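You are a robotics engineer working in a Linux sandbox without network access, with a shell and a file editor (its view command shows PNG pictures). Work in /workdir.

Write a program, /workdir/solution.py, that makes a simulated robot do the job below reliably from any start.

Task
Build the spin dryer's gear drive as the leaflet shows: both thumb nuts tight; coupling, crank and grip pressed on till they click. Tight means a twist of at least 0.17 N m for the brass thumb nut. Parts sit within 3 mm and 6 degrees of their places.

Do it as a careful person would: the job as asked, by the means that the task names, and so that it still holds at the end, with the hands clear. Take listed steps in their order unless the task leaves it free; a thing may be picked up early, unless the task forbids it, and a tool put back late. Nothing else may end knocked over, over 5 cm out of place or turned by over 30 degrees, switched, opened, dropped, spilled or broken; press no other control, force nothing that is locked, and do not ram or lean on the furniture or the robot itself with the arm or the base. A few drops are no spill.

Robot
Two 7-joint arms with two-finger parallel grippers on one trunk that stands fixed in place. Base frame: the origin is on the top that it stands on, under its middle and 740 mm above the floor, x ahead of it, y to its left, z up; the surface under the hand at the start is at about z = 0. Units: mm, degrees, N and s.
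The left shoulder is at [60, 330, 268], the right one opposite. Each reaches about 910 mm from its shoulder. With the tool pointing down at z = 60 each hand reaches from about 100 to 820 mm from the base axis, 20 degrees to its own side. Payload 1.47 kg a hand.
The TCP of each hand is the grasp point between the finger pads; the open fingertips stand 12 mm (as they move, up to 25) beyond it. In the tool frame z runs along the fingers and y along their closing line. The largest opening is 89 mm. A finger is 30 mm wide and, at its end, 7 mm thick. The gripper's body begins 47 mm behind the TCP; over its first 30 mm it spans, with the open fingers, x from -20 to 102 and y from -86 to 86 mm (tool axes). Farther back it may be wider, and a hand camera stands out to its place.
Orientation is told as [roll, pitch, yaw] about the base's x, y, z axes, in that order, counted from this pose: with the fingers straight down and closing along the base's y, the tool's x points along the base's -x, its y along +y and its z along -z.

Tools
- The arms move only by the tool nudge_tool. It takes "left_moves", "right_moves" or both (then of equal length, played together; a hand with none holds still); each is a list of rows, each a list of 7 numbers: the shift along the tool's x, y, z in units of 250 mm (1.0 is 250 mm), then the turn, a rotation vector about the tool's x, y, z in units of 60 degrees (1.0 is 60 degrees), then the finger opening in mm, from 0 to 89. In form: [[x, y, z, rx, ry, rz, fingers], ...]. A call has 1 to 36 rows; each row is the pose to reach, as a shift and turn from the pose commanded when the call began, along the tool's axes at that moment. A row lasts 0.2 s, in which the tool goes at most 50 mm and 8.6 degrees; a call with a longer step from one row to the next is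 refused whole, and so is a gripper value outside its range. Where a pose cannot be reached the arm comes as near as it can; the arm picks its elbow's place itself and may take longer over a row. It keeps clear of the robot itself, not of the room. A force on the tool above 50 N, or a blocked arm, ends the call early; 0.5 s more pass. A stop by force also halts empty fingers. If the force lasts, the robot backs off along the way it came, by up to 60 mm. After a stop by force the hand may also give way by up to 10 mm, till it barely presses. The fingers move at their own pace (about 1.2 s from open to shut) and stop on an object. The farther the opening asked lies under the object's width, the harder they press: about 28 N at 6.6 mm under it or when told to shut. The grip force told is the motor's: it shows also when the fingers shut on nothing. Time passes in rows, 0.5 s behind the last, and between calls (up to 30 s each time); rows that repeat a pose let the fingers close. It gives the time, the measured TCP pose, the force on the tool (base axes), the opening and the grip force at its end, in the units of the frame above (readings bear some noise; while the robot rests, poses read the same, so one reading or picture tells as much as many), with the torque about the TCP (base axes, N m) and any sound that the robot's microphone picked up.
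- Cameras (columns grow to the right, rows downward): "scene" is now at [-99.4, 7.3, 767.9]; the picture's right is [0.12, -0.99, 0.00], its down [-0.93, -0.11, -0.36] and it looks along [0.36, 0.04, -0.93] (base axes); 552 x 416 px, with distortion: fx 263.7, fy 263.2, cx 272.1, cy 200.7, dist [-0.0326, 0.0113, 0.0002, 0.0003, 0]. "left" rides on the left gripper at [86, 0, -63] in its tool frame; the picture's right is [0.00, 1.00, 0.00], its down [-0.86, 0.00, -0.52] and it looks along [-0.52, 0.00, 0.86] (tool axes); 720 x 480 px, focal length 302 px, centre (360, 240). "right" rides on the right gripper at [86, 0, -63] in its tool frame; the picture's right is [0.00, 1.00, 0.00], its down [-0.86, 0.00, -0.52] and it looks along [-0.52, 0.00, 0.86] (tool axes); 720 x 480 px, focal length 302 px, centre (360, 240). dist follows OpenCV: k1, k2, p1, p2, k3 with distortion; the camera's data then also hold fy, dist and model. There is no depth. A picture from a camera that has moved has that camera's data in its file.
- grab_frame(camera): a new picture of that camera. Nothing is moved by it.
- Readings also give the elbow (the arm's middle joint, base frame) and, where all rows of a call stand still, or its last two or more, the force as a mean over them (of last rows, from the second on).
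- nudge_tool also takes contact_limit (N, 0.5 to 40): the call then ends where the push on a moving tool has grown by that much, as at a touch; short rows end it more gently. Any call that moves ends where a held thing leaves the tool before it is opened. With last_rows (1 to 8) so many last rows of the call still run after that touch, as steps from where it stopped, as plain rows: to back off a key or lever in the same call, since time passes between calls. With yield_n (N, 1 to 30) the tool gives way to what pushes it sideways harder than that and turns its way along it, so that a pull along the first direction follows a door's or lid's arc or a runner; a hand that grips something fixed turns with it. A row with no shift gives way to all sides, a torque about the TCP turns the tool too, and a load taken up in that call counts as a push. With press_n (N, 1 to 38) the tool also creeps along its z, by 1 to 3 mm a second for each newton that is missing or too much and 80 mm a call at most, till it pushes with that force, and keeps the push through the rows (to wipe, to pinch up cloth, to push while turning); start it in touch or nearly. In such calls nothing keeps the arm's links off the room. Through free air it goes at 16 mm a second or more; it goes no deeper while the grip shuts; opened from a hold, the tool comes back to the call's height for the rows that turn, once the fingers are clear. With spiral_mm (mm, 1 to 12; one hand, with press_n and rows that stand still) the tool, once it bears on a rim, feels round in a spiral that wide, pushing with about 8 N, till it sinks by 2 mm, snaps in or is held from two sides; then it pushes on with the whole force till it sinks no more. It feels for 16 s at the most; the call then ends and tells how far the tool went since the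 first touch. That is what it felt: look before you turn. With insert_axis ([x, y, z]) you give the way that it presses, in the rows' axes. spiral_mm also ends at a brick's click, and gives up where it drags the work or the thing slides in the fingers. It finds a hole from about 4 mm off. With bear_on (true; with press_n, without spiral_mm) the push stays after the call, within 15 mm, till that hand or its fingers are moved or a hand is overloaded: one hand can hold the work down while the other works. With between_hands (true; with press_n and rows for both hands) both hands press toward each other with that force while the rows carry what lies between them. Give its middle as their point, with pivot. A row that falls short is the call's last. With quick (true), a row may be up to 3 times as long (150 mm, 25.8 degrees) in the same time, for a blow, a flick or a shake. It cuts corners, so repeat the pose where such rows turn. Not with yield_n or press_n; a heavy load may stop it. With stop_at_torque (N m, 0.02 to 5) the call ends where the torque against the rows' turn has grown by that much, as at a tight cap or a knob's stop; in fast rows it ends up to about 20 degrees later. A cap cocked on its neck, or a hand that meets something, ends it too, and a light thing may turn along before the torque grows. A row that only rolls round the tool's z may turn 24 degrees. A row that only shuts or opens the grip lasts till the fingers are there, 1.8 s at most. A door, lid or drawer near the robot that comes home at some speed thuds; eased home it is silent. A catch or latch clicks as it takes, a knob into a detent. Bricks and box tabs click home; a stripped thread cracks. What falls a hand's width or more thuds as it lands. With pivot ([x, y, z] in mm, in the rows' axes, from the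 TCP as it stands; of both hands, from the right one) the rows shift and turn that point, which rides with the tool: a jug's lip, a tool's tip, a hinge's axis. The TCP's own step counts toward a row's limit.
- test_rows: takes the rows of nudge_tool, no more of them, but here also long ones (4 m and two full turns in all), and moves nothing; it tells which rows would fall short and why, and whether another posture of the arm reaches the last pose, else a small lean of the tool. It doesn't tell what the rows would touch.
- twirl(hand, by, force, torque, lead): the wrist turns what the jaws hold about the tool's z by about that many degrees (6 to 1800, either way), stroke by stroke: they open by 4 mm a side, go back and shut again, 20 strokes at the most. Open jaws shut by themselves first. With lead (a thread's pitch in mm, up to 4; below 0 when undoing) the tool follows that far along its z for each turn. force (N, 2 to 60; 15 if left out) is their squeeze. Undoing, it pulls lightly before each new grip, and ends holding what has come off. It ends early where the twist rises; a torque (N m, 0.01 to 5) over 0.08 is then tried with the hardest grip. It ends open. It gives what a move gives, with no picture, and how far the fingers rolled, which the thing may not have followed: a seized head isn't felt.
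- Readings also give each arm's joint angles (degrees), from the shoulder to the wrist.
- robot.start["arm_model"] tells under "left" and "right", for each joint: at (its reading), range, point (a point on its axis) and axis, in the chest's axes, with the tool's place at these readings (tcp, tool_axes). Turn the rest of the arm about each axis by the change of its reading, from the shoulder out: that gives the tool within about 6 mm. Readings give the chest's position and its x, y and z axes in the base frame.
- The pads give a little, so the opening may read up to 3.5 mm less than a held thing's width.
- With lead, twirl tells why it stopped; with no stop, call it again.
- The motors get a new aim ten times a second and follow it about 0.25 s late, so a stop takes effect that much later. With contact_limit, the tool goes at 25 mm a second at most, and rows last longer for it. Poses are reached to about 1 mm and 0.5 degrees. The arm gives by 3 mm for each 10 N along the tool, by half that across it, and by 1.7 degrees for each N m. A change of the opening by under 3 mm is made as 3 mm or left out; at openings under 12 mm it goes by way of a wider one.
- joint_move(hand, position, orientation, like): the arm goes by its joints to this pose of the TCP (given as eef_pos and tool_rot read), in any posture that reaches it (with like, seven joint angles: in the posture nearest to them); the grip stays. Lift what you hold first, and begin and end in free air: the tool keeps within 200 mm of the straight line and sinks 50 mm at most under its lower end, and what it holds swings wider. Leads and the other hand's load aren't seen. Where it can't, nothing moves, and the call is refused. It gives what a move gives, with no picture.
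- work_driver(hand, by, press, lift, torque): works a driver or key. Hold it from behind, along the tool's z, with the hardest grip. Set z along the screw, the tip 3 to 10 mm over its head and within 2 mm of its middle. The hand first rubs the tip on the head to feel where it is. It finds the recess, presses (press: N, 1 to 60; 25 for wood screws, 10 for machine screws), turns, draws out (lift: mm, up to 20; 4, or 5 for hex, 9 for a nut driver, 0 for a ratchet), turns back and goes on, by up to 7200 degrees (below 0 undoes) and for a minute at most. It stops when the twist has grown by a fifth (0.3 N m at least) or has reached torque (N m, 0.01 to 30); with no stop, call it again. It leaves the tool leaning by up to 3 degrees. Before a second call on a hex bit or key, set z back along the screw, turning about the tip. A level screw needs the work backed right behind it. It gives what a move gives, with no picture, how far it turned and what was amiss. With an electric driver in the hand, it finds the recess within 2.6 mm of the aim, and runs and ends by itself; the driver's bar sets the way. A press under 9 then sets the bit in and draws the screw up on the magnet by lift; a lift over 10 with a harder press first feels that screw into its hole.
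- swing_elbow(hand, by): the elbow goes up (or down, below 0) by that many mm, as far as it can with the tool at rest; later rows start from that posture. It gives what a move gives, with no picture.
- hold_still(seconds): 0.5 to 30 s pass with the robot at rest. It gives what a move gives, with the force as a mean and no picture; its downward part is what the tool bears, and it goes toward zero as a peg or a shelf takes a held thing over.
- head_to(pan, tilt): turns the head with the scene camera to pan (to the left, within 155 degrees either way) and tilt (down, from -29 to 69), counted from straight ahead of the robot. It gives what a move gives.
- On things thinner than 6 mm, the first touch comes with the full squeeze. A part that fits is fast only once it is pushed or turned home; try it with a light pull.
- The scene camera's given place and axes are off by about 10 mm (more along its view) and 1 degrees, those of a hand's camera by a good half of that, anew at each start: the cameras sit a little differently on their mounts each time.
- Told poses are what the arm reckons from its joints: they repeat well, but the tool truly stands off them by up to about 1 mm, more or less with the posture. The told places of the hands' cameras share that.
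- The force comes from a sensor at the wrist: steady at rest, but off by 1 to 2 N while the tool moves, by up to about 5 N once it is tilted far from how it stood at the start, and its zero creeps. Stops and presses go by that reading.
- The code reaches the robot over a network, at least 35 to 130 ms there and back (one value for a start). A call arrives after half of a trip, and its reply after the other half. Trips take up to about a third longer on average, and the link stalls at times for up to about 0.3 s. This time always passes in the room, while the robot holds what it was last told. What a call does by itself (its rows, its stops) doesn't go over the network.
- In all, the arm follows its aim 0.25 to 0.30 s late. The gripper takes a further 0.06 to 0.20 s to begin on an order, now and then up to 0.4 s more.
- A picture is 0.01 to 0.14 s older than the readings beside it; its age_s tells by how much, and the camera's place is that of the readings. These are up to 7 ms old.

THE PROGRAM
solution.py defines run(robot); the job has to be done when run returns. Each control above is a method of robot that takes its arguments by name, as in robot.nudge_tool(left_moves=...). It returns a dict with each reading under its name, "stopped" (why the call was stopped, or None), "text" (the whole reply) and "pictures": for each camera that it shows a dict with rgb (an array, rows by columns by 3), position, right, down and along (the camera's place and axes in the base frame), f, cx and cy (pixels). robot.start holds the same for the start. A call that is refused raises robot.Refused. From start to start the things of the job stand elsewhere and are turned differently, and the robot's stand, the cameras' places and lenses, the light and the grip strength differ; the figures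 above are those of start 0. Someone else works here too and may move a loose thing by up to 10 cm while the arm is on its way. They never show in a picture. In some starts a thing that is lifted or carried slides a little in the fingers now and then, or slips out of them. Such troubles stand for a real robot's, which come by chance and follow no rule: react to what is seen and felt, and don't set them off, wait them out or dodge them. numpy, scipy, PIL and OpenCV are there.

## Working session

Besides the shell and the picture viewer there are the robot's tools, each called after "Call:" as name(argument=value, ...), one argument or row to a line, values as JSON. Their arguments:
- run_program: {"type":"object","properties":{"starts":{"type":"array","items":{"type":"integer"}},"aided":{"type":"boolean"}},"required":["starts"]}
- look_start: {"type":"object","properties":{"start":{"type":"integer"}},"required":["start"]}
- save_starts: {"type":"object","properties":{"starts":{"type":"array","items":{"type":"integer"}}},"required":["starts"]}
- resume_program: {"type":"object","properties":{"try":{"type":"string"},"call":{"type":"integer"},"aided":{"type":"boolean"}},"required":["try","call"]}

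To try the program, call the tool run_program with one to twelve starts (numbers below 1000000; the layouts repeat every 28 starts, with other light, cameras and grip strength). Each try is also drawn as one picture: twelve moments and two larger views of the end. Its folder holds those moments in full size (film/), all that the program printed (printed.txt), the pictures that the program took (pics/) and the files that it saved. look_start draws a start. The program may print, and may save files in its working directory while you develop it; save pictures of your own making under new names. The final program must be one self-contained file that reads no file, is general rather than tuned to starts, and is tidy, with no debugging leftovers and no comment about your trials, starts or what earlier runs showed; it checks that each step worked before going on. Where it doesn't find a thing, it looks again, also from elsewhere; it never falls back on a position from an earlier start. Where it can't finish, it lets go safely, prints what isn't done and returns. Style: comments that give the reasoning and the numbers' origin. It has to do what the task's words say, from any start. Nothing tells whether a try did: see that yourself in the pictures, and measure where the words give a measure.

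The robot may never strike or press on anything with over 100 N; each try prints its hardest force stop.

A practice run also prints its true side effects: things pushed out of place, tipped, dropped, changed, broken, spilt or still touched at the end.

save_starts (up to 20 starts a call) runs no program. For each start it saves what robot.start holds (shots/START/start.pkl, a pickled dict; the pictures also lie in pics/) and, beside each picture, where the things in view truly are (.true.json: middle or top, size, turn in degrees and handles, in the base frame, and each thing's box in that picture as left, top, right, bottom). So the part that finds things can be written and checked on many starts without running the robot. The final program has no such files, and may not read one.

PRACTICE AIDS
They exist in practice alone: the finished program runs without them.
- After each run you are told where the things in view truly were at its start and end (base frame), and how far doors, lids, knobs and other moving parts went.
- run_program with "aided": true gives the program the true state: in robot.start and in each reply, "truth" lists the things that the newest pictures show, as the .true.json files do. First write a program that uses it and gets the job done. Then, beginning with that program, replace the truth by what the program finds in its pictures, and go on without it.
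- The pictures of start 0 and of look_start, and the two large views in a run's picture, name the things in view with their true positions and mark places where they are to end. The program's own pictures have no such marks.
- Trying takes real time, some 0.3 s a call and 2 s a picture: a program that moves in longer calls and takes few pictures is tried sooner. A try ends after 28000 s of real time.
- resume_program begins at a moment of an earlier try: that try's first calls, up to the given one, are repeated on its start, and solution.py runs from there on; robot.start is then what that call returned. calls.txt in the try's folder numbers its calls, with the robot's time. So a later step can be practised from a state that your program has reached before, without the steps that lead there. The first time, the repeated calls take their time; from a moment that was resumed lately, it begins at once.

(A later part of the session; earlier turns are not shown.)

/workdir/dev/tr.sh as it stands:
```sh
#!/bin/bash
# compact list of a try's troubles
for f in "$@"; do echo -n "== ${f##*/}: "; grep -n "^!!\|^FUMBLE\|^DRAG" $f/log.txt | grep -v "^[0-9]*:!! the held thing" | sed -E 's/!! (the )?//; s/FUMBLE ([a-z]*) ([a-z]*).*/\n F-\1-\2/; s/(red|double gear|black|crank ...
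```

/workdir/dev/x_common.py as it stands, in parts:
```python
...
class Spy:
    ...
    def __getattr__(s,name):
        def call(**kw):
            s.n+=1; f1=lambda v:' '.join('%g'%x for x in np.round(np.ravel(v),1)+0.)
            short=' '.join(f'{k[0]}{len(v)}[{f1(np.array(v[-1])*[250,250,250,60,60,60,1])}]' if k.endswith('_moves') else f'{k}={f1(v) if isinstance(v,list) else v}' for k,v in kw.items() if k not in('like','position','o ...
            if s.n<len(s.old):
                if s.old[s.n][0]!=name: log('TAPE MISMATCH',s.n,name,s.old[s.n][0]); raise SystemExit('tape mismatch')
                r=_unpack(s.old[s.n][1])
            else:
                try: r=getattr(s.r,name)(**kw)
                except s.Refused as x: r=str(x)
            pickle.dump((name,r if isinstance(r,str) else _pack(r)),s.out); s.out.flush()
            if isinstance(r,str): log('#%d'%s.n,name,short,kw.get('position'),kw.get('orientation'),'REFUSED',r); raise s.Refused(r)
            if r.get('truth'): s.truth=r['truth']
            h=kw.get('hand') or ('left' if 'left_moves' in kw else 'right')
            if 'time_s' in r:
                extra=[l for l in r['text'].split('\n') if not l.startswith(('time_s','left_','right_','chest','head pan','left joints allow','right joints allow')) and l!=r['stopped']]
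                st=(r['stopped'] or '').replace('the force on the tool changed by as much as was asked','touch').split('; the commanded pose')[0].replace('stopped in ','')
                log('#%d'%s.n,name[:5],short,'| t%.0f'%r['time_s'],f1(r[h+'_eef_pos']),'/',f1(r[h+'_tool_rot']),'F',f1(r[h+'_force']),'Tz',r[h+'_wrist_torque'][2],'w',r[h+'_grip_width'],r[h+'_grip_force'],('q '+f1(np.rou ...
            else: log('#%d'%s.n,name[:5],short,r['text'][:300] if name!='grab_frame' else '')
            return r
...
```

Call:
run_program(
  starts=[131,132,133,134,135,136,137,157],
  aided=true,
)

```text
start 131: the program ran to its end; ended at 1888 s after 889 calls; force stops 0; side effects: none; picture: runs/040_start131/film.png
truly, at the start (base frame, mm): red pinion middle [236.0, -111.0, 28.0], turned 142.0 degrees; white double gear middle [40.0, 128.0, 16.0], turned -156.0 degrees; black spacer middle [108.0, -135.0, 7.0], turned 125.0 degrees; yellow crank gear middle [89.0, 36.0, 31.0], turned 30.0 degrees; silver bridge plate middle [355.0, -153.0, 18.0], turned -40.0 degrees; brass thumb nut middle [497.0, -208.0, 7.0], turned -45.0 degrees; brass thumb nut middle [345.0, 98.0, 7.0], turned 78.0 degrees; green coupling middle [270.0, -216.0, 8.0], turned 53.0 degrees; grey crank middle [74.0, -215.0, 11.0], turned 114.0 degrees; black crank grip middle [439.0, -73.0, 11.0], turned 122.0 degrees; gear drive leaflet middle [483.0, 182.0, 133.0], turned -65.0 degrees; bridge rest middle [357.0, -155.0, 7.0], turned -40.0 degrees; yellow spares bin middle [563.0, -429.0, 35.0], turned -63.0 degrees
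truly, at the end (base frame, mm): red pinion middle [234.0, -9.0, 40.0], turned 57.0 degrees; white double gear middle [216.0, 19.0, 28.0], turned -44.0 degrees; yellow crank gear middle [197.0, 50.0, 54.0], turned -34.0 degrees; silver bridge plate middle [213.0, 24.0, 48.0], turned -59.0 degrees; brass thumb nut middle [167.0, 99.0, 58.0], turned -170.0 degrees; brass thumb nut middle [259.0, -51.0, 58.0], turned -150.0 degrees; green coupling middle [305.0, -246.0, 11.0], turned -99.0 degrees; grey crank middle [74.0, -215.0, 11.0], turned 114.0 degrees; black crank grip middle [439.0, -73.0, 11.0], turned 122.0 degrees; bridge rest middle [357.0, -155.0, 7.0], turned -40.0 degrees; yellow spares bin middle [563.0, -429.0, 35.0], turned -63.0 degrees; yellow spares bin middle [740.0, -297.0, 35.0], turned -57.0 degrees; gear drive leaflet middle [483.0, 182.0, 133.0], turned -65.0 degrees
done: 7 troubles 30 cpu 368

start 132: the program ran to its end; ended at 1535 s after 699 calls; force stops 0; side effects: none; picture: runs/040_start132/film.png
truly, at the start (base frame, mm): red pinion middle [381.0, 110.0, 28.0], turned 69.0 degrees; white double gear middle [175.0, 162.0, 16.0], turned 33.0 degrees; black spacer middle [165.0, 84.0, 7.0], turned -3.0 degrees; yellow crank gear middle [114.0, 1.0, 31.0], turned -158.0 degrees; silver bridge plate middle [221.0, -305.0, 18.0], turned -96.0 degrees; brass thumb nut middle [58.0, -239.0, 7.0], turned 124.0 degrees; brass thumb nut middle [67.0, 126.0, 7.0], turned -170.0 degrees; green coupling middle [346.0, 39.0, 8.0], turned 81.0 degrees; grey crank middle [145.0, -203.0, 11.0], turned -3.0 degrees; black crank grip middle [-58.0, -84.0, 11.0], turned -31.0 degrees; gear drive leaflet middle [514.0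, -47.0, 133.0], turned -94.0 degrees; bridge rest middle [220.0, -307.0, 7.0], turned -96.0 degrees
truly, at the end (base frame, mm): red pinion middle [214.0, -66.0, 40.0], turned -90.0 degrees; white double gear middle [219.0, -32.0, 28.0], turned -93.0 degrees; yellow crank gear middle [225.0, 4.0, 54.0], turned -160.0 degrees; silver bridge plate middle [220.0, -26.0, 48.0], turned -98.0 degrees; brass thumb nut middle [233.0, 61.0, 59.0], turned -110.0 degrees; brass thumb nut middle [206.0, -113.0, 58.0], turned 139.0 degrees; green coupling middle [213.0, -66.0, 68.0], turned -2.0 degrees; grey crank middle [230.0, 34.0, 93.0], turned -99.0 degrees; black crank grip middle [235.0, 66.0, 104.0], turned -121.0 degrees; gear drive leaflet middle [514.0, -47.0, 133.0], turned -94.0 degrees; bridge rest middle [221.0, -308.0, 7.0], turned -96.0 degrees
done: 10 troubles 10 cpu 220

start 133: the program ran to its end; ended at 1636 s after 758 calls; force stops 0; side effects: none; picture: runs/040_start133/film.png
truly, at the start (base frame, mm): red pinion middle [76.0, -76.0, 28.0], turned 165.0 degrees; white double gear middle [416.0, -217.0, 16.0], turned 76.0 degrees; black spacer middle [472.0, -304.0, 7.0], turned 42.0 degrees; yellow crank gear middle [203.0, -372.0, 31.0], turned 132.0 degrees; silver bridge plate middle [378.0, -537.0, 18.0], turned -103.0 degrees; brass thumb nut middle [317.0, -155.0, 7.0], turned 146.0 degrees; brass thumb nut middle [284.0, -699.0, 7.0], turned -5.0 degrees; green coupling middle [212.0, -624.0, 8.0], turned -86.0 degrees; grey crank middle [271.0, -521.0, 11.0], turned 85.0 degrees; black crank grip middle [509.0, -538.0, 11.0], turned -72.0 degrees; gear drive leaflet middle [621.0, -244.0, 133.0], turned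 -87.0 degrees; yellow spares bin middle [340.0, 257.0, 35.0], turned -84.0 degrees; yellow spares bin middle [560.0, 260.0, 35.0], turned -89.0 degrees
truly, at the end (base frame, mm): white double gear middle [322.0, -311.0, 28.0], turned 40.0 degrees; black spacer middle [319.0, -275.0, 17.0], turned 144.0 degrees; yellow crank gear middle [319.0, -274.0, 54.0], turned 151.0 degrees; silver bridge plate middle [321.0, -304.0, 48.0], turned -87.0 degrees; brass thumb nut middle [326.0, -392.0, 58.0], turned -58.0 degrees; brass thumb nut middle [316.0, -217.0, 58.0], turned -74.0 degrees; green coupling middle [323.0, -344.0, 67.0], turned 29.0 degrees; grey crank middle [318.0, -242.0, 92.0], turned -89.0 degrees; black crank grip middle [509.0, -538.0, 11.0], turned -72.0 degrees; bridge rest middle [431.0, -566.0, 7.0], turned -153.0 degrees; gear drive leaflet middle [621.0, -244.0, 133.0], turned -87.0 degrees; yellow spares bin middle [631.0, -838.0, 35.0], turned -86.0 degrees; yellow spares bin middle [412.0, -870.0, 35.0], turned -92.0 degrees; yellow spares bin middle [560.0, 260.0, 35.0], turned -89.0 degrees
done: 9 troubles 30 cpu 330

start 134: the program ran to its end; ended at 2065 s after 1019 calls; force stops 0; side effects: wg spacer on the floor; picture: runs/040_start134/film.png
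truly, at the start (base frame, mm): red pinion middle [111.0, -60.0, 28.0], turned 79.0 degrees; white double gear middle [-44.0, 177.0, 16.0], turned -83.0 degrees; black spacer middle [264.0, -152.0, 7.0], turned -60.0 degrees; yellow crank gear middle [124.0, 128.0, 31.0], turned 33.0 degrees; silver bridge plate middle [394.0, -169.0, 18.0], turned -76.0 degrees; brass thumb nut middle [297.0, 98.0, 7.0], turned -108.0 degrees; brass thumb nut middle [321.0, -360.0, 7.0], turned 63.0 degrees; green coupling middle [227.0, -229.0, 8.0], turned -9.0 degrees; grey crank middle [178.0, -164.0, 11.0], turned 7.0 degrees; black crank grip middle [350.0, -1.0, 11.0], turned -121.0 degrees; gear drive leaflet middle [544.0, 90.0, 133.0], turned -38.0 degrees; yellow spares bin middle [642.0, -421.0, 35.0], turned -56.0 degrees; bridge rest middle [395.0, -171.0, 7.0], turned -76.0 degrees; yellow spares bin middle [800.0, -267.0, 35.0], turned -50.0 degrees
truly, at the end (base frame, mm): red pinion middle [262.0, -45.0, 40.0], turned 159.0 degrees; white double gear middle [241.0, -19.0, 28.0], turned 39.0 degrees; yellow crank gear middle [124.0, 128.0, 31.0], turned 33.0 degrees; silver bridge plate middle [394.0, -169.0, 18.0], turned -76.0 degrees; brass thumb nut middle [297.0, 98.0, 7.0], turned -108.0 degrees; brass thumb nut middle [321.0, -360.0, 7.0], turned 63.0 degrees; green coupling middle [227.0, -229.0, 8.0], turned -9.0 degrees; grey crank middle [178.0, -164.0, 11.0], turned 7.0 degrees; black crank grip middle [350.0, -1.0, 11.0], turned -121.0 degrees; bridge rest middle [395.0, -171.0, 7.0], turned -76.0 degrees
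done: 2 troubles 30 cpu 475

start 135: the program ran to its end; ended at 1842 s after 842 calls; force stops 0; side effects: none; picture: runs/040_start135/film.png
truly, at the start (base frame, mm): red pinion middle [141.0, 178.0, 28.0], turned 46.0 degrees; white double gear middle [327.0, 356.0, 16.0], turned 157.0 degrees; black spacer middle [369.0, 127.0, 7.0], turned 14.0 degrees; yellow crank gear middle [528.0, 215.0, 31.0], turned 169.0 degrees; silver bridge plate middle [262.0, -210.0, 18.0], turned -76.0 degrees; brass thumb nut middle [360.0, 64.0, 7.0], turned -121.0 degrees; brass thumb nut middle [211.0, -50.0, 7.0], turned 74.0 degrees; green coupling middle [149.0, 101.0, 8.0], turned 53.0 degrees; grey crank middle [103.0, 27.0, 11.0], turned -76.0 degrees; black crank grip middle [183.0, -141.0, 11.0], turned -113.0 degrees; gear drive leaflet middle [538.0, -73.0, 133.0], turned -98.0 degrees; bridge rest middle [262.0, -213.0, 7.0], turned -76.0 degrees
truly, at the end (base frame, mm): red pinion middle [259.0, 47.0, 40.0], turned -11.0 degrees; white double gear middle [267.0, 79.0, 28.0], turned 107.0 degrees; yellow crank gear middle [275.0, 115.0, 54.0], turned -112.0 degrees; silver bridge plate middle [284.0, -133.0, 16.0], turned -90.0 degrees; brass thumb nut middle [360.0, 64.0, 7.0], turned -121.0 degrees; brass thumb nut middle [211.0, -50.0, 7.0], turned 74.0 degrees; green coupling middle [149.0, 101.0, 8.0], turned 53.0 degrees; grey crank middle [103.0, 27.0, 11.0], turned -76.0 degrees; black crank grip middle [183.0, -141.0, 11.0], turned -113.0 degrees; gear drive leaflet middle [558.0, -78.0, 133.0], turned -100.0 degrees; bridge rest middle [254.0, -212.0, 7.0], turned -72.0 degrees; yellow spares bin middle [413.0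, -514.0, 35.0], turned -102.0 degrees
done: 4 troubles 26 cpu 483

start 136: the program ran to its end; ended at 1733 s after 804 calls; force stops 0; side effects: none; picture: runs/040_start136/film.png
truly, at the start (base frame, mm): red pinion middle [118.0, 183.0, 28.0], turned -18.0 degrees; white double gear middle [113.0, 71.0, 16.0], turned -71.0 degrees; black spacer middle [335.0, -170.0, 7.0], turned -74.0 degrees; yellow crank gear middle [271.0, 129.0, 31.0], turned 68.0 degrees; silver bridge plate middle [255.0, -354.0, 18.0], turned -129.0 degrees; brass thumb nut middle [349.0, 69.0, 7.0], turned -113.0 degrees; brass thumb nut middle [368.0, -60.0, 7.0], turned 41.0 degrees; green coupling middle [320.0, -125.0, 8.0], turned 176.0 degrees; grey crank middle [48.0, -197.0, 11.0], turned -95.0 degrees; black crank grip middle [123.0, 0.0, 11.0], turned -176.0 degrees; gear drive leaflet middle [519.0, -137.0, 133.0], turned -104.0 degrees; bridge rest middle [253.0, -356.0, 7.0], turned -129.0 degrees; yellow spares bin middle [393.0, -653.0, 35.0], turned -100.0 degrees; yellow spares bin middle [173.0, -631.0, 35.0], turned -106.0 degrees
truly, at the end (base frame, mm): red pinion middle [214.0, -99.0, 40.0], turned 66.0 degrees; white double gear middle [220.0, -67.0, 28.0], turned -108.0 degrees; yellow crank gear middle [227.0, -30.0, 54.0], turned -98.0 degrees; silver bridge plate middle [221.0, -60.0, 48.0], turned -101.0 degrees; brass thumb nut middle [205.0, -146.0, 58.0], turned 35.0 degrees; brass thumb nut middle [237.0, 26.0, 59.0], turned -88.0 degrees; green coupling middle [213.0, -100.0, 68.0], turned 96.0 degrees; grey crank middle [232.0, 0.0, 93.0], turned -97.0 degrees; black crank grip middle [236.0, 32.0, 104.0],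 turned 126.0 degrees; gear drive leaflet middle [519.0, -137.0, 133.0], turned -104.0 degrees; bridge rest middle [257.0, -359.0, 7.0], turned -130.0 degrees
done: 10 troubles 17 cpu 266

start 137: the program ran to its end; ended at 1931 s after 864 calls; force stops 0; side effects: none; picture: runs/040_start137/film.png
truly, at the start (base frame, mm): red pinion middle [136.0, 165.0, 28.0], turned 12.0 degrees; white double gear middle [221.0, 316.0, 16.0], turned -175.0 degrees; black spacer middle [147.0, 17.0, 7.0], turned 30.0 degrees; yellow crank gear middle [394.0, 305.0, 31.0], turned -154.0 degrees; silver bridge plate middle [290.0, -165.0, 18.0], turned -94.0 degrees; brass thumb nut middle [324.0, 57.0, 7.0], turned -170.0 degrees; brass thumb nut middle [211.0, 233.0, 7.0], turned 39.0 degrees; green coupling middle [381.0, -236.0, 8.0], turned 57.0 degrees; grey crank middle [195.0, -318.0, 11.0], turned 98.0 degrees; black crank grip middle [207.0, -103.0, 11.0], turned 116.0 degrees; gear drive leaflet middle [547.0, 146.0, 133.0], turned -93.0 degrees; bridge rest middle [290.0, -168.0, 7.0], turned -94.0 degrees
truly, at the end (base frame, mm): red pinion middle [227.0, 35.0, 40.0], turned -107.0 degrees; white double gear middle [229.0, 68.0, 28.0], turned -23.0 degrees; yellow crank gear middle [231.0, 104.0, 54.0], turned -127.0 degrees; silver bridge plate middle [228.0, 74.0, 49.0], turned -94.0 degrees; brass thumb nut middle [235.0, 162.0, 58.0], turned 99.0 degrees; brass thumb nut middle [207.0, 133.0, 21.0], turned 27.0 degrees; green coupling middle [381.0, -236.0, 8.0], turned 57.0 degrees; grey crank middle [195.0, -318.0, 11.0], turned 98.0 degrees; black crank grip middle [207.0, -103.0, 11.0], turned 116.0 degrees; gear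 drive leaflet middle [576.0, 149.0, 133.0], turned -86.0 degrees; bridge rest middle [290.0, -167.0, 7.0], turned -94.0 degrees
done: 6 troubles 31 cpu 475

start 157: the program ran to its end; ended at 3525 s after 1657 calls; force stops 0; side effects: wg grip on the floor; picture: runs/040_start157/film.png
truly, at the start (base frame, mm): red pinion middle [357.0, -116.0, 28.0], turned 17.0 degrees; white double gear middle [177.0, -151.0, 16.0], turned -145.0 degrees; black spacer middle [212.0, -335.0, 7.0], turned -13.0 degrees; yellow crank gear middle [273.0, -136.0, 31.0], turned 157.0 degrees; silver bridge plate middle [330.0, -507.0, 18.0], turned -64.0 degrees; brass thumb nut middle [390.0, -350.0, 7.0], turned 32.0 degrees; brass thumb nut middle [202.0, -566.0, 7.0], turned -66.0 degrees; green coupling middle [165.0, -335.0, 8.0], turned -128.0 degrees; grey crank middle [295.0, -689.0, 11.0], turned -88.0 degrees; black crank grip middle [107.0, -524.0, 11.0], turned -3.0 degrees; gear drive leaflet middle [542.0, -366.0, 133.0], turned -93.0 degrees; yellow spares bin middle [385.0, 247.0, 35.0], turned -91.0 degrees; yellow spares bin middle [604.0, 221.0, 35.0], turned -96.0 degrees; yellow spares bin middle [317.0, -881.0, 35.0], turned -99.0 degrees
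truly, at the end (base frame, mm): white double gear middle [296.0, -315.0, 28.0], turned 165.0 degrees; yellow crank gear middle [299.0, -278.0, 54.0], turned 31.0 degrees; silver bridge plate middle [297.0, -309.0, 49.0], turned -94.0 degrees; brass thumb nut middle [302.0, -221.0, 59.0], turned 149.0 degrees; brass thumb nut middle [290.0, -396.0, 58.0], turned 91.0 degrees; green coupling middle [293.0, -349.0, 67.0], turned 126.0 degrees; grey crank middle [298.0, -248.0, 93.0], turned -89.0 degrees; black crank grip middle [-487.0, -276.0, -729.0], turned -130.0 degrees; gear drive leaflet middle [542.0, -366.0, 133.0], turned -93.0 degrees; yellow spares bin middle [604.0, 221.0, 35.0], turned -96.0 degrees; bridge rest middle [331.0, -509.0, 7.0], turned -64.0 degrees; yellow spares bin middle [385.0, 247.0, 35.0], turned -91.0 degrees
done: 9 troubles 45 cpu 712
```

```bash
cd /workdir; dev/tr.sh runs/040_* | sed -E 's/the force on the tool changed by as much as was as/touch/g; s/ F-([a-z]*)-throw/ F-\1/g; s/[0-9]*:[a-z ]* slipped;//g' | cut -c1-1300
```

```text
== 040_start131: 40: F-pinion;195: F-yellow;266: F-bridge;387:bridge gone;393:there is no room to look from several sides;422:DRAG bridge;428:bridge gone;435:there is no room to look from several sides;444:there is no room to look from several sides;579:bridge gone;594:bridge gone;613:bridge gone;635:bridge gone;735:bridge gone;899: F-nut;1055: F-coupling;1077:coupling otherwise;1114:coupling otherwise;1125:coupling otherwise;1137:coupling otherwise;1149:coupling otherwise;1161:coupling otherwise;1173:coupling otherwise;1184:coupling otherwise;1195:coupling otherwise;1206:coupling otherwise;
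== 040_start132: 64: F-pinion;296: F-bridge;366:DRAG nut;590: F-coupling;768: F-grip;798:crank grip gone;831:crank grip gone;
== 040_start133: 49: F-pinion;175: F-white;237: F-spacer;298: F-yellow;421: F-bridge;508: F-nut;552:fingers missed the nut;568:nut gone;579:DRAG nut;580:no hand can get at the nut;705: F-nut;867: F-crank;982:right hand stop touch;989:crank grip otherwise;996:crank grip otherwise;1003:crank grip otherwise;1010:crank grip otherwise;1017:crank grip otherwise;1024:crank grip otherwise;1031:crank grip otherwise;1038:crank grip otherwise;1045:crank grip otherwise;1052:crank grip otherwise;
== 040_start134: 42: F-pinion;170: F-white;281:left arm stop the held thing left the tool;390: F-spacer;417:DRAG spacer;418:no hand can get at the spacer;493:spacer gone;526:spacer gone;556:spacer gone;645:not found: spacer;727:DRAG spacer;728:no hand can get at the spacer;730:there is no room to look from several sides;792:spacer gone;816:DRAG spacer;817:no hand can get at the spacer;819:there is no room to look from several sides;835:there is no room to look from several sides;983:not found: spacer;985:there is no room to look from several sides;999:there is no room to look from several sides;1032:DRAG spacer;1033:no hand can get at the spacer;1060:DRAG spacer;1061:no hand can get at the spacer;1063:there is no room to look from several sides;1079:there is no room to look from several sides;1088:there is no room to look from several sides;1211:not found: spacer;1213:there is no room to look from several sides;1235:there is no room to look from several sides;
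== 040_start135: 50: F-pinion;296: F-white;449: F-yellow;594: F-bridge;656:DRAG bridge;663:bridge gone;667:there is no room to look from several sides;759:DRAG bridge;760:no hand can get at the bridge plate;762:there is no room to look from several sides;824:DRAG bridge;833:bridge otherwise;836:DRAG bridge;841:bridge otherwise;844:DRAG bridge;849:bridge otherwise;852:DRAG bridge;874:DRAG bridge;899:DRAG bridge;904:bridge otherwise;907:DRAG bridge;933:DRAG bridge;955:there is no room to look from several sides;997:DRAG bridge;1002:bridge otherwise;1005:DRAG bridge;1032:DRAG bridge;1039:bridge otherwise;1042:DRAG bridge;1050:bridge otherwise;1053:DRAG bridge;1062:bridge otherwise;1065:DRAG bridge;1070:bridge otherwise;1073:DRAG bridge;1078:bridge otherwise;
== 040_start136: 84: F-pinion;235: F-white;269:fingers missed the white double gear;272:DRAG white;407: F-yellow;472: F-bridge;642: F-nut;675:right hand stop touch;687:left hand stop touchk;823: F-coupling;933: F-crank;
== 040_start137: 104: F-spacer;132:right hand stop touch;234: F-yellow;298: F-bridge;394: F-nut;503: F-nut;520:DRAG nut;543:DRAG nut;544:no hand can get at the nut;555:DRAG nut;561:nut gone;575:DRAG nut;583:nut gone;598:DRAG nut;624:DRAG nut;625:no hand can get at the nut;650:DRAG nut;651:no hand can get at the nut;660:DRAG nut;689:DRAG nut;690:no hand can get at the nut;713:DRAG nut;714:no hand can get at the nut;730:DRAG nut;731:no hand can get at the nut;744:nut gone;759:DRAG nut;765:nut otherwise;776:nut gone;866:not found: nut;880:DRAG nut;881:no hand can get at the nut;973:not found: nut;985:DRAG nut;986:no hand can get at the nut;1023:nut gone;1040:DRAG nut;1041:no hand can get at the nut;1073:nut gone;1105:nut gone;1119:DRAG nut;1120:no hand can get at the nut;
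== 040_start157: 60: F-coupling;143:white gone;225: F-spacer;246:DRAG spacer;272:right hand stop touch;372: F-yellow;474: F-bridge;564: F-nut;659:right arm stop the held thing left the tool;787: F-nut;1011:crank grip otherwise;1030: F-grip;1085:crank grip gone;1108:fingers missed the crank grip;1126:fingers missed the crank grip;1142:fingers missed the crank grip;1155:crank grip gone;1215:crank grip gone;1276:crank grip gone;1374:not found: crank grip;1481:not found: crank grip;1500:DRAG grip;1506:crank grip gone;1541:crank grip gone;1636:not found: crank grip;1654:DRAG grip;1655:no hand can get at the crank grip;1740:not found: crank grip;1773:fingers missed the crank grip;1786:fingers missed the crank grip;1801:crank grip is caught;1820:crank grip gone;1841:DRAG grip;1876:crank grip gone;1890:DRAG grip;1895:crank grip gone;1962:not found: crank grip;1974:DRAG grip;1975:no hand can get at the crank grip;1996:DRAG grip;2001:crank grip otherwise;2004:DRAG grip;2005:no hand can get at the crank grip;2083:not found: crank grip;
```

```bash
cd /workdir && sed -n 972,1004p runs/040_start133/log.txt | grep -v grab_ | cut -c1-200; echo; sed -n 1066,1140p runs/040_start131/log.txt | grep -v "^#" | cut -c1-200; ls runs/040_start133 | grep "grip_seen.png" | head -4;  ls runs/040_start131 | grep "coupling_seen.png" | tail -4
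```

```text
#710 nudge r2[2.6 -3.9 -11.2 0 0 0 0] | t1561 321.1 -269.6 112 / 3.1 5.8 122.3 F 0.3 0.1 -0.3 Tz 0.02 w 0.0 22.7   
#711 nudge r1[0 0 0 0 0 0 8] | t1562 321 -269.7 112.4 / 3.1 5.7 121.8 F -0.2 -0.6 0.8 Tz 0.01 w 7.8 0.0   
#712 nudge r8[4.3 2.3 -86.7 0 0 0 8] | t1564 321.5 -264.5 198.1 / 3.1 5.8 121.8 F 0.5 -0.1 -0.8 Tz 0.01 w 8.1 0.1   
TAKE grip right [ 0.  19.3 40.4] lean 62 rate 25.6 cpu 313
#713 nudge r1[0 0 0 0 0 0 37.9] | t1567 321.4 -264.5 197.9 / 3.1 5.8 121.8 F 0.5 0 -1 Tz 0.01 w 38.1 0.0   
#714 joint hand=right | t1569 459 -369.1 203.2 / 8.1 -11 114.5 F 0.4 0.3 -1.1 Tz 0.04 w 38.1 0.2 q -7 -1 -2 121 5 73 54  
#715 joint hand=right | t1572 518.4 -577.8 107.9 / 0.1 -27.8 109.8 F 0.7 0.3 -1.2 Tz 0.07 w 38.1 0.0 q -35 35 -1 87 16 81 29  
  seen grip [ 503.1 -518.1   10.9] y18.3 t90.0 d [5.2 4.4] m0.76 TRUTH d[ 0.1  1.9 -0.1] y-72.0 t90 z[0.0, 22.0]
#717 nudge r19[17.7 -4.9 78.5 0.8 -0.2 1.3 37.9] contact_limit=8 | t1576 517.5 -559 40 / -0.2 -28.2 108.5 F 0.7 -0.1 -0.5 Tz 0.07 w 38.1 0.1  STOP row 18 (right hand): touch 
!! the right hand did not get there: stopped in row 18 (right hand): the force on the tool changed by as much as was asked; the commanded pose now lies on the row's line, as far along as the tool got
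#718 nudge r7[-16.5 -0.1 -65.9 0 0 0 37.9] | t1579 521.9 -575.8 106.1 / -0.3 -28.2 108.5 F 0.5 0.1 -0.9 Tz 0.06 w 38.1 0.0   
TAKE grip right [ 0.  21.8 27.2] lean 83 rate 25.5 cpu 315
#719 nudge r1[0 0 0 0 0 0 37.9] | t1581 521.9 -575.7 106.1 / -0.3 -28.2 108.5 F 0.6 0.2 -1.1 Tz 0.06 w 38.1 0.2   
#720 joint hand=right | t1585 512.9 -548.8 112.7 / 0 6.9 -71.6 F 0.5 -0.1 -1.1 Tz 0.02 w 38.1 0.0 q -28 18 1 113 6 54 -140  
  seen grip [ 514.4 -554.6   10.9] y-161.9 t90.0 d [ 11.2 -36.5] m0.56 TRUTH d[-0.5  1.4 -0.1] y-72.0 t90 z[0.0, 22.0]
!! the black crank grip lies otherwise than it seemed
#722 nudge r3[0 0 0 0 0 0 37.9] | t1587 513 -548.8 112.6 / 0 7 -71.7 F 0.4 0 -1.1 Tz 0.02 w 38.1 0.1   
TAKE grip right [ 0.  19.3 38.3] lean 69 rate 8.1 cpu 317
#723 nudge r1[0 0 0 0 0 0 37.9] | t1589 513 -548.8 112.6 / 0 7 -71.7 F 0.6 0.3 -1.1 Tz 0.02 w 38.1 0.1   
#724 joint hand=right | t1590 498 -504.6 109.4 / -0.2 -21 -71.7 F 0.2 -0.2 -1.4 Tz 0.01 w 38.1 0.1 q -13 5 -4 136 -34 31 -98  
  seen grip [ 503.3 -520.4   10.9] y18.8 t90.0 d [-11.   34.2] m0.73 TRUTH d[ 0.5 -0.3 -0.1] y-72.0 t90 z[0.0, 22.0]
!! the black crank grip lies otherwise than it seemed
#726 nudge r3[0 0 0 0 0 0 37.9] | t1592 497.8 -504.5 109 / -0.2 -20.8 -71.7 F 0 0.3 -1.2 Tz 0.01 w 38.1 0.0   
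TAKE grip right [ 0.  21.8 27.2] lean 83 rate 25.2 cpu 318
#727 nudge r1[0 0 0 0 0 0 37.9] | t1594 497.8 -504.5 109 / -0.2 -20.8 -71.7 F 0.2 0.3 -1.3 Tz 0.01 w 38.1 0.0   
#728 joint hand=right | t1596 513.6 -550.4 111.9 / 0 6.8 -71.1 F 0.6 0.1 -1.3 Tz 0.02 w 38.1 0.0 q -28 18 0 113 6 54 -140  
  seen grip [ 514.5 -554.6   10.9] y-162.1 t90.0 d [ 11.2 -34.2] m0.55 TRUTH d[-0.3  1.5 -0.1] y-72.0 t90 z[0.0, 22.0]
!! the black crank grip lies otherwise than it seemed
#730 nudge r3[0 0 0 0 0 0 37.9] | t1597 513.4 -550.6 112.1 / 0 6.7 -71.1 F 0.6 0.2 -1.3 Tz 0.02 w 38.1 0.1   

  FREE coupling 0.48 [ 246.4 -128.4    0.4] y4.1 t2.1 on base [148.4 -52.1   0.3] y62.6 t2.1 TRUTH d[-23.5  88.9 -80.6] y53.0 t0 z[81.0, 97.0] 5s
TAKE coupling left [ 0.   0.  28.5] lean 0 rate 18.6 cpu 333
  seen coupling [ 244.7 -127.9   16.4] y-176.2 t177.9 d [-1.7  0.5] m0.52 TRUTH d[-25.3  88.8 -80.6] y53.0 t0 z[81.0, 97.0]
!! the green coupling lies otherwise than it seemed
TAKE coupling left [ -0.   -7.7 -13.6] lean 157 rate 25.7 cpu 336
  seen coupling [ 246.2 -129.4   16.4] y-175.6 t177.9 d [ 1.5 -1.5] m0.54 TRUTH d[-23.8  87.3 -80.6] y53.0 t0 z[81.0, 97.0]
  seen coupling [ 245.9 -129.3   16.4] y-176.2 t177.9 d [-0.3  0.1] m0.39 TRUTH d[-24.1  87.4 -80.6] y53.0 t0 z[81.0, 97.0]
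  held [-2.3  0.  15.2] m0.32 TRUTH d[ -2.   11.4 -76.6] y137.0 t180 z[77.0, 93.0]
SETDOWN coupling left
  load [-2.1  0.  15.1] [ 0. -0. -0.] m0.56 TRUTH d[-0.8 -0.1  2.7] y-110.0 t92 z[19.0, 51.0]
TAKE coupling right [  0.  -19.1  18.6] lean 69 rate 25.5 cpu 341
  seen coupling [ 309.7 -247.    10.8] y72.2 t90.0 d [ 9.7 -7. ] m0.58 TRUTH d[-2.9  1.4 -0.2] y-99.0 t87 z[-3.0, 25.0]
!! the green coupling lies otherwise than it seemed
TAKE coupling left [ -0.  -13.4  23.4] lean 20 rate 17.9 cpu 344
  seen coupling [ 298.9 -243.5   10.8] y-108.6 t90.0 d [-10.8   3.5] m0.43 TRUTH d[ 1.5 -0.  -0.2] y-99.0 t87 z[-3.0, 25.0]
!! the green coupling lies otherwise than it seemed
TAKE coupling right [  0.  -19.1  18.6] lean 69 rate 25.5 cpu 347
  seen coupling [ 309.6 -247.1   10.8] y72.9 t90.0 d [10.7 -3.6] m0.55 TRUTH d[-3.   1.3 -0.2] y-99.0 t87 z[-3.0, 25.0]
!! the green coupling lies otherwise than it seemed
TAKE coupling left [ -0.  -13.4  23.4] lean 20 rate 18.2 cpu 350
716_grip_seen.png
721_grip_seen.png
725_grip_seen.png
729_grip_seen.png
864_coupling_seen.png
872_coupling_seen.png
880_coupling_seen.png
888_coupling_seen.png
```

```bash
cd /workdir && ls && wc src/* && ls runs | tail -20
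```

```text
dev
pics
runs
shots
solution.py
src
start0
   143    625   5210 src/a_geometry.py
   147   1132   8259 src/b_things.py
   159   1000   7946 src/c_vision.py
   266   1956  15433 src/d_room.py
   224   1713  12449 src/e_arm.py
   269   1862  14502 src/f_bench.py
   237   1494  12516 src/g_search.py
   346   2650  19724 src/h_handling.py
   440   2905  23704 src/i_fitting.py
    10     40    323 src/y_run.py
  2241  15377 120066 total
038_start123
038_start124
038_start125
038_start126
038_start127
038_start128
038_start129
038_start130
039_start122
039_start123
039_start125
039_start129
040_start131
040_start132
040_start133
040_start134
040_start135
040_start136
040_start137
040_start157
```

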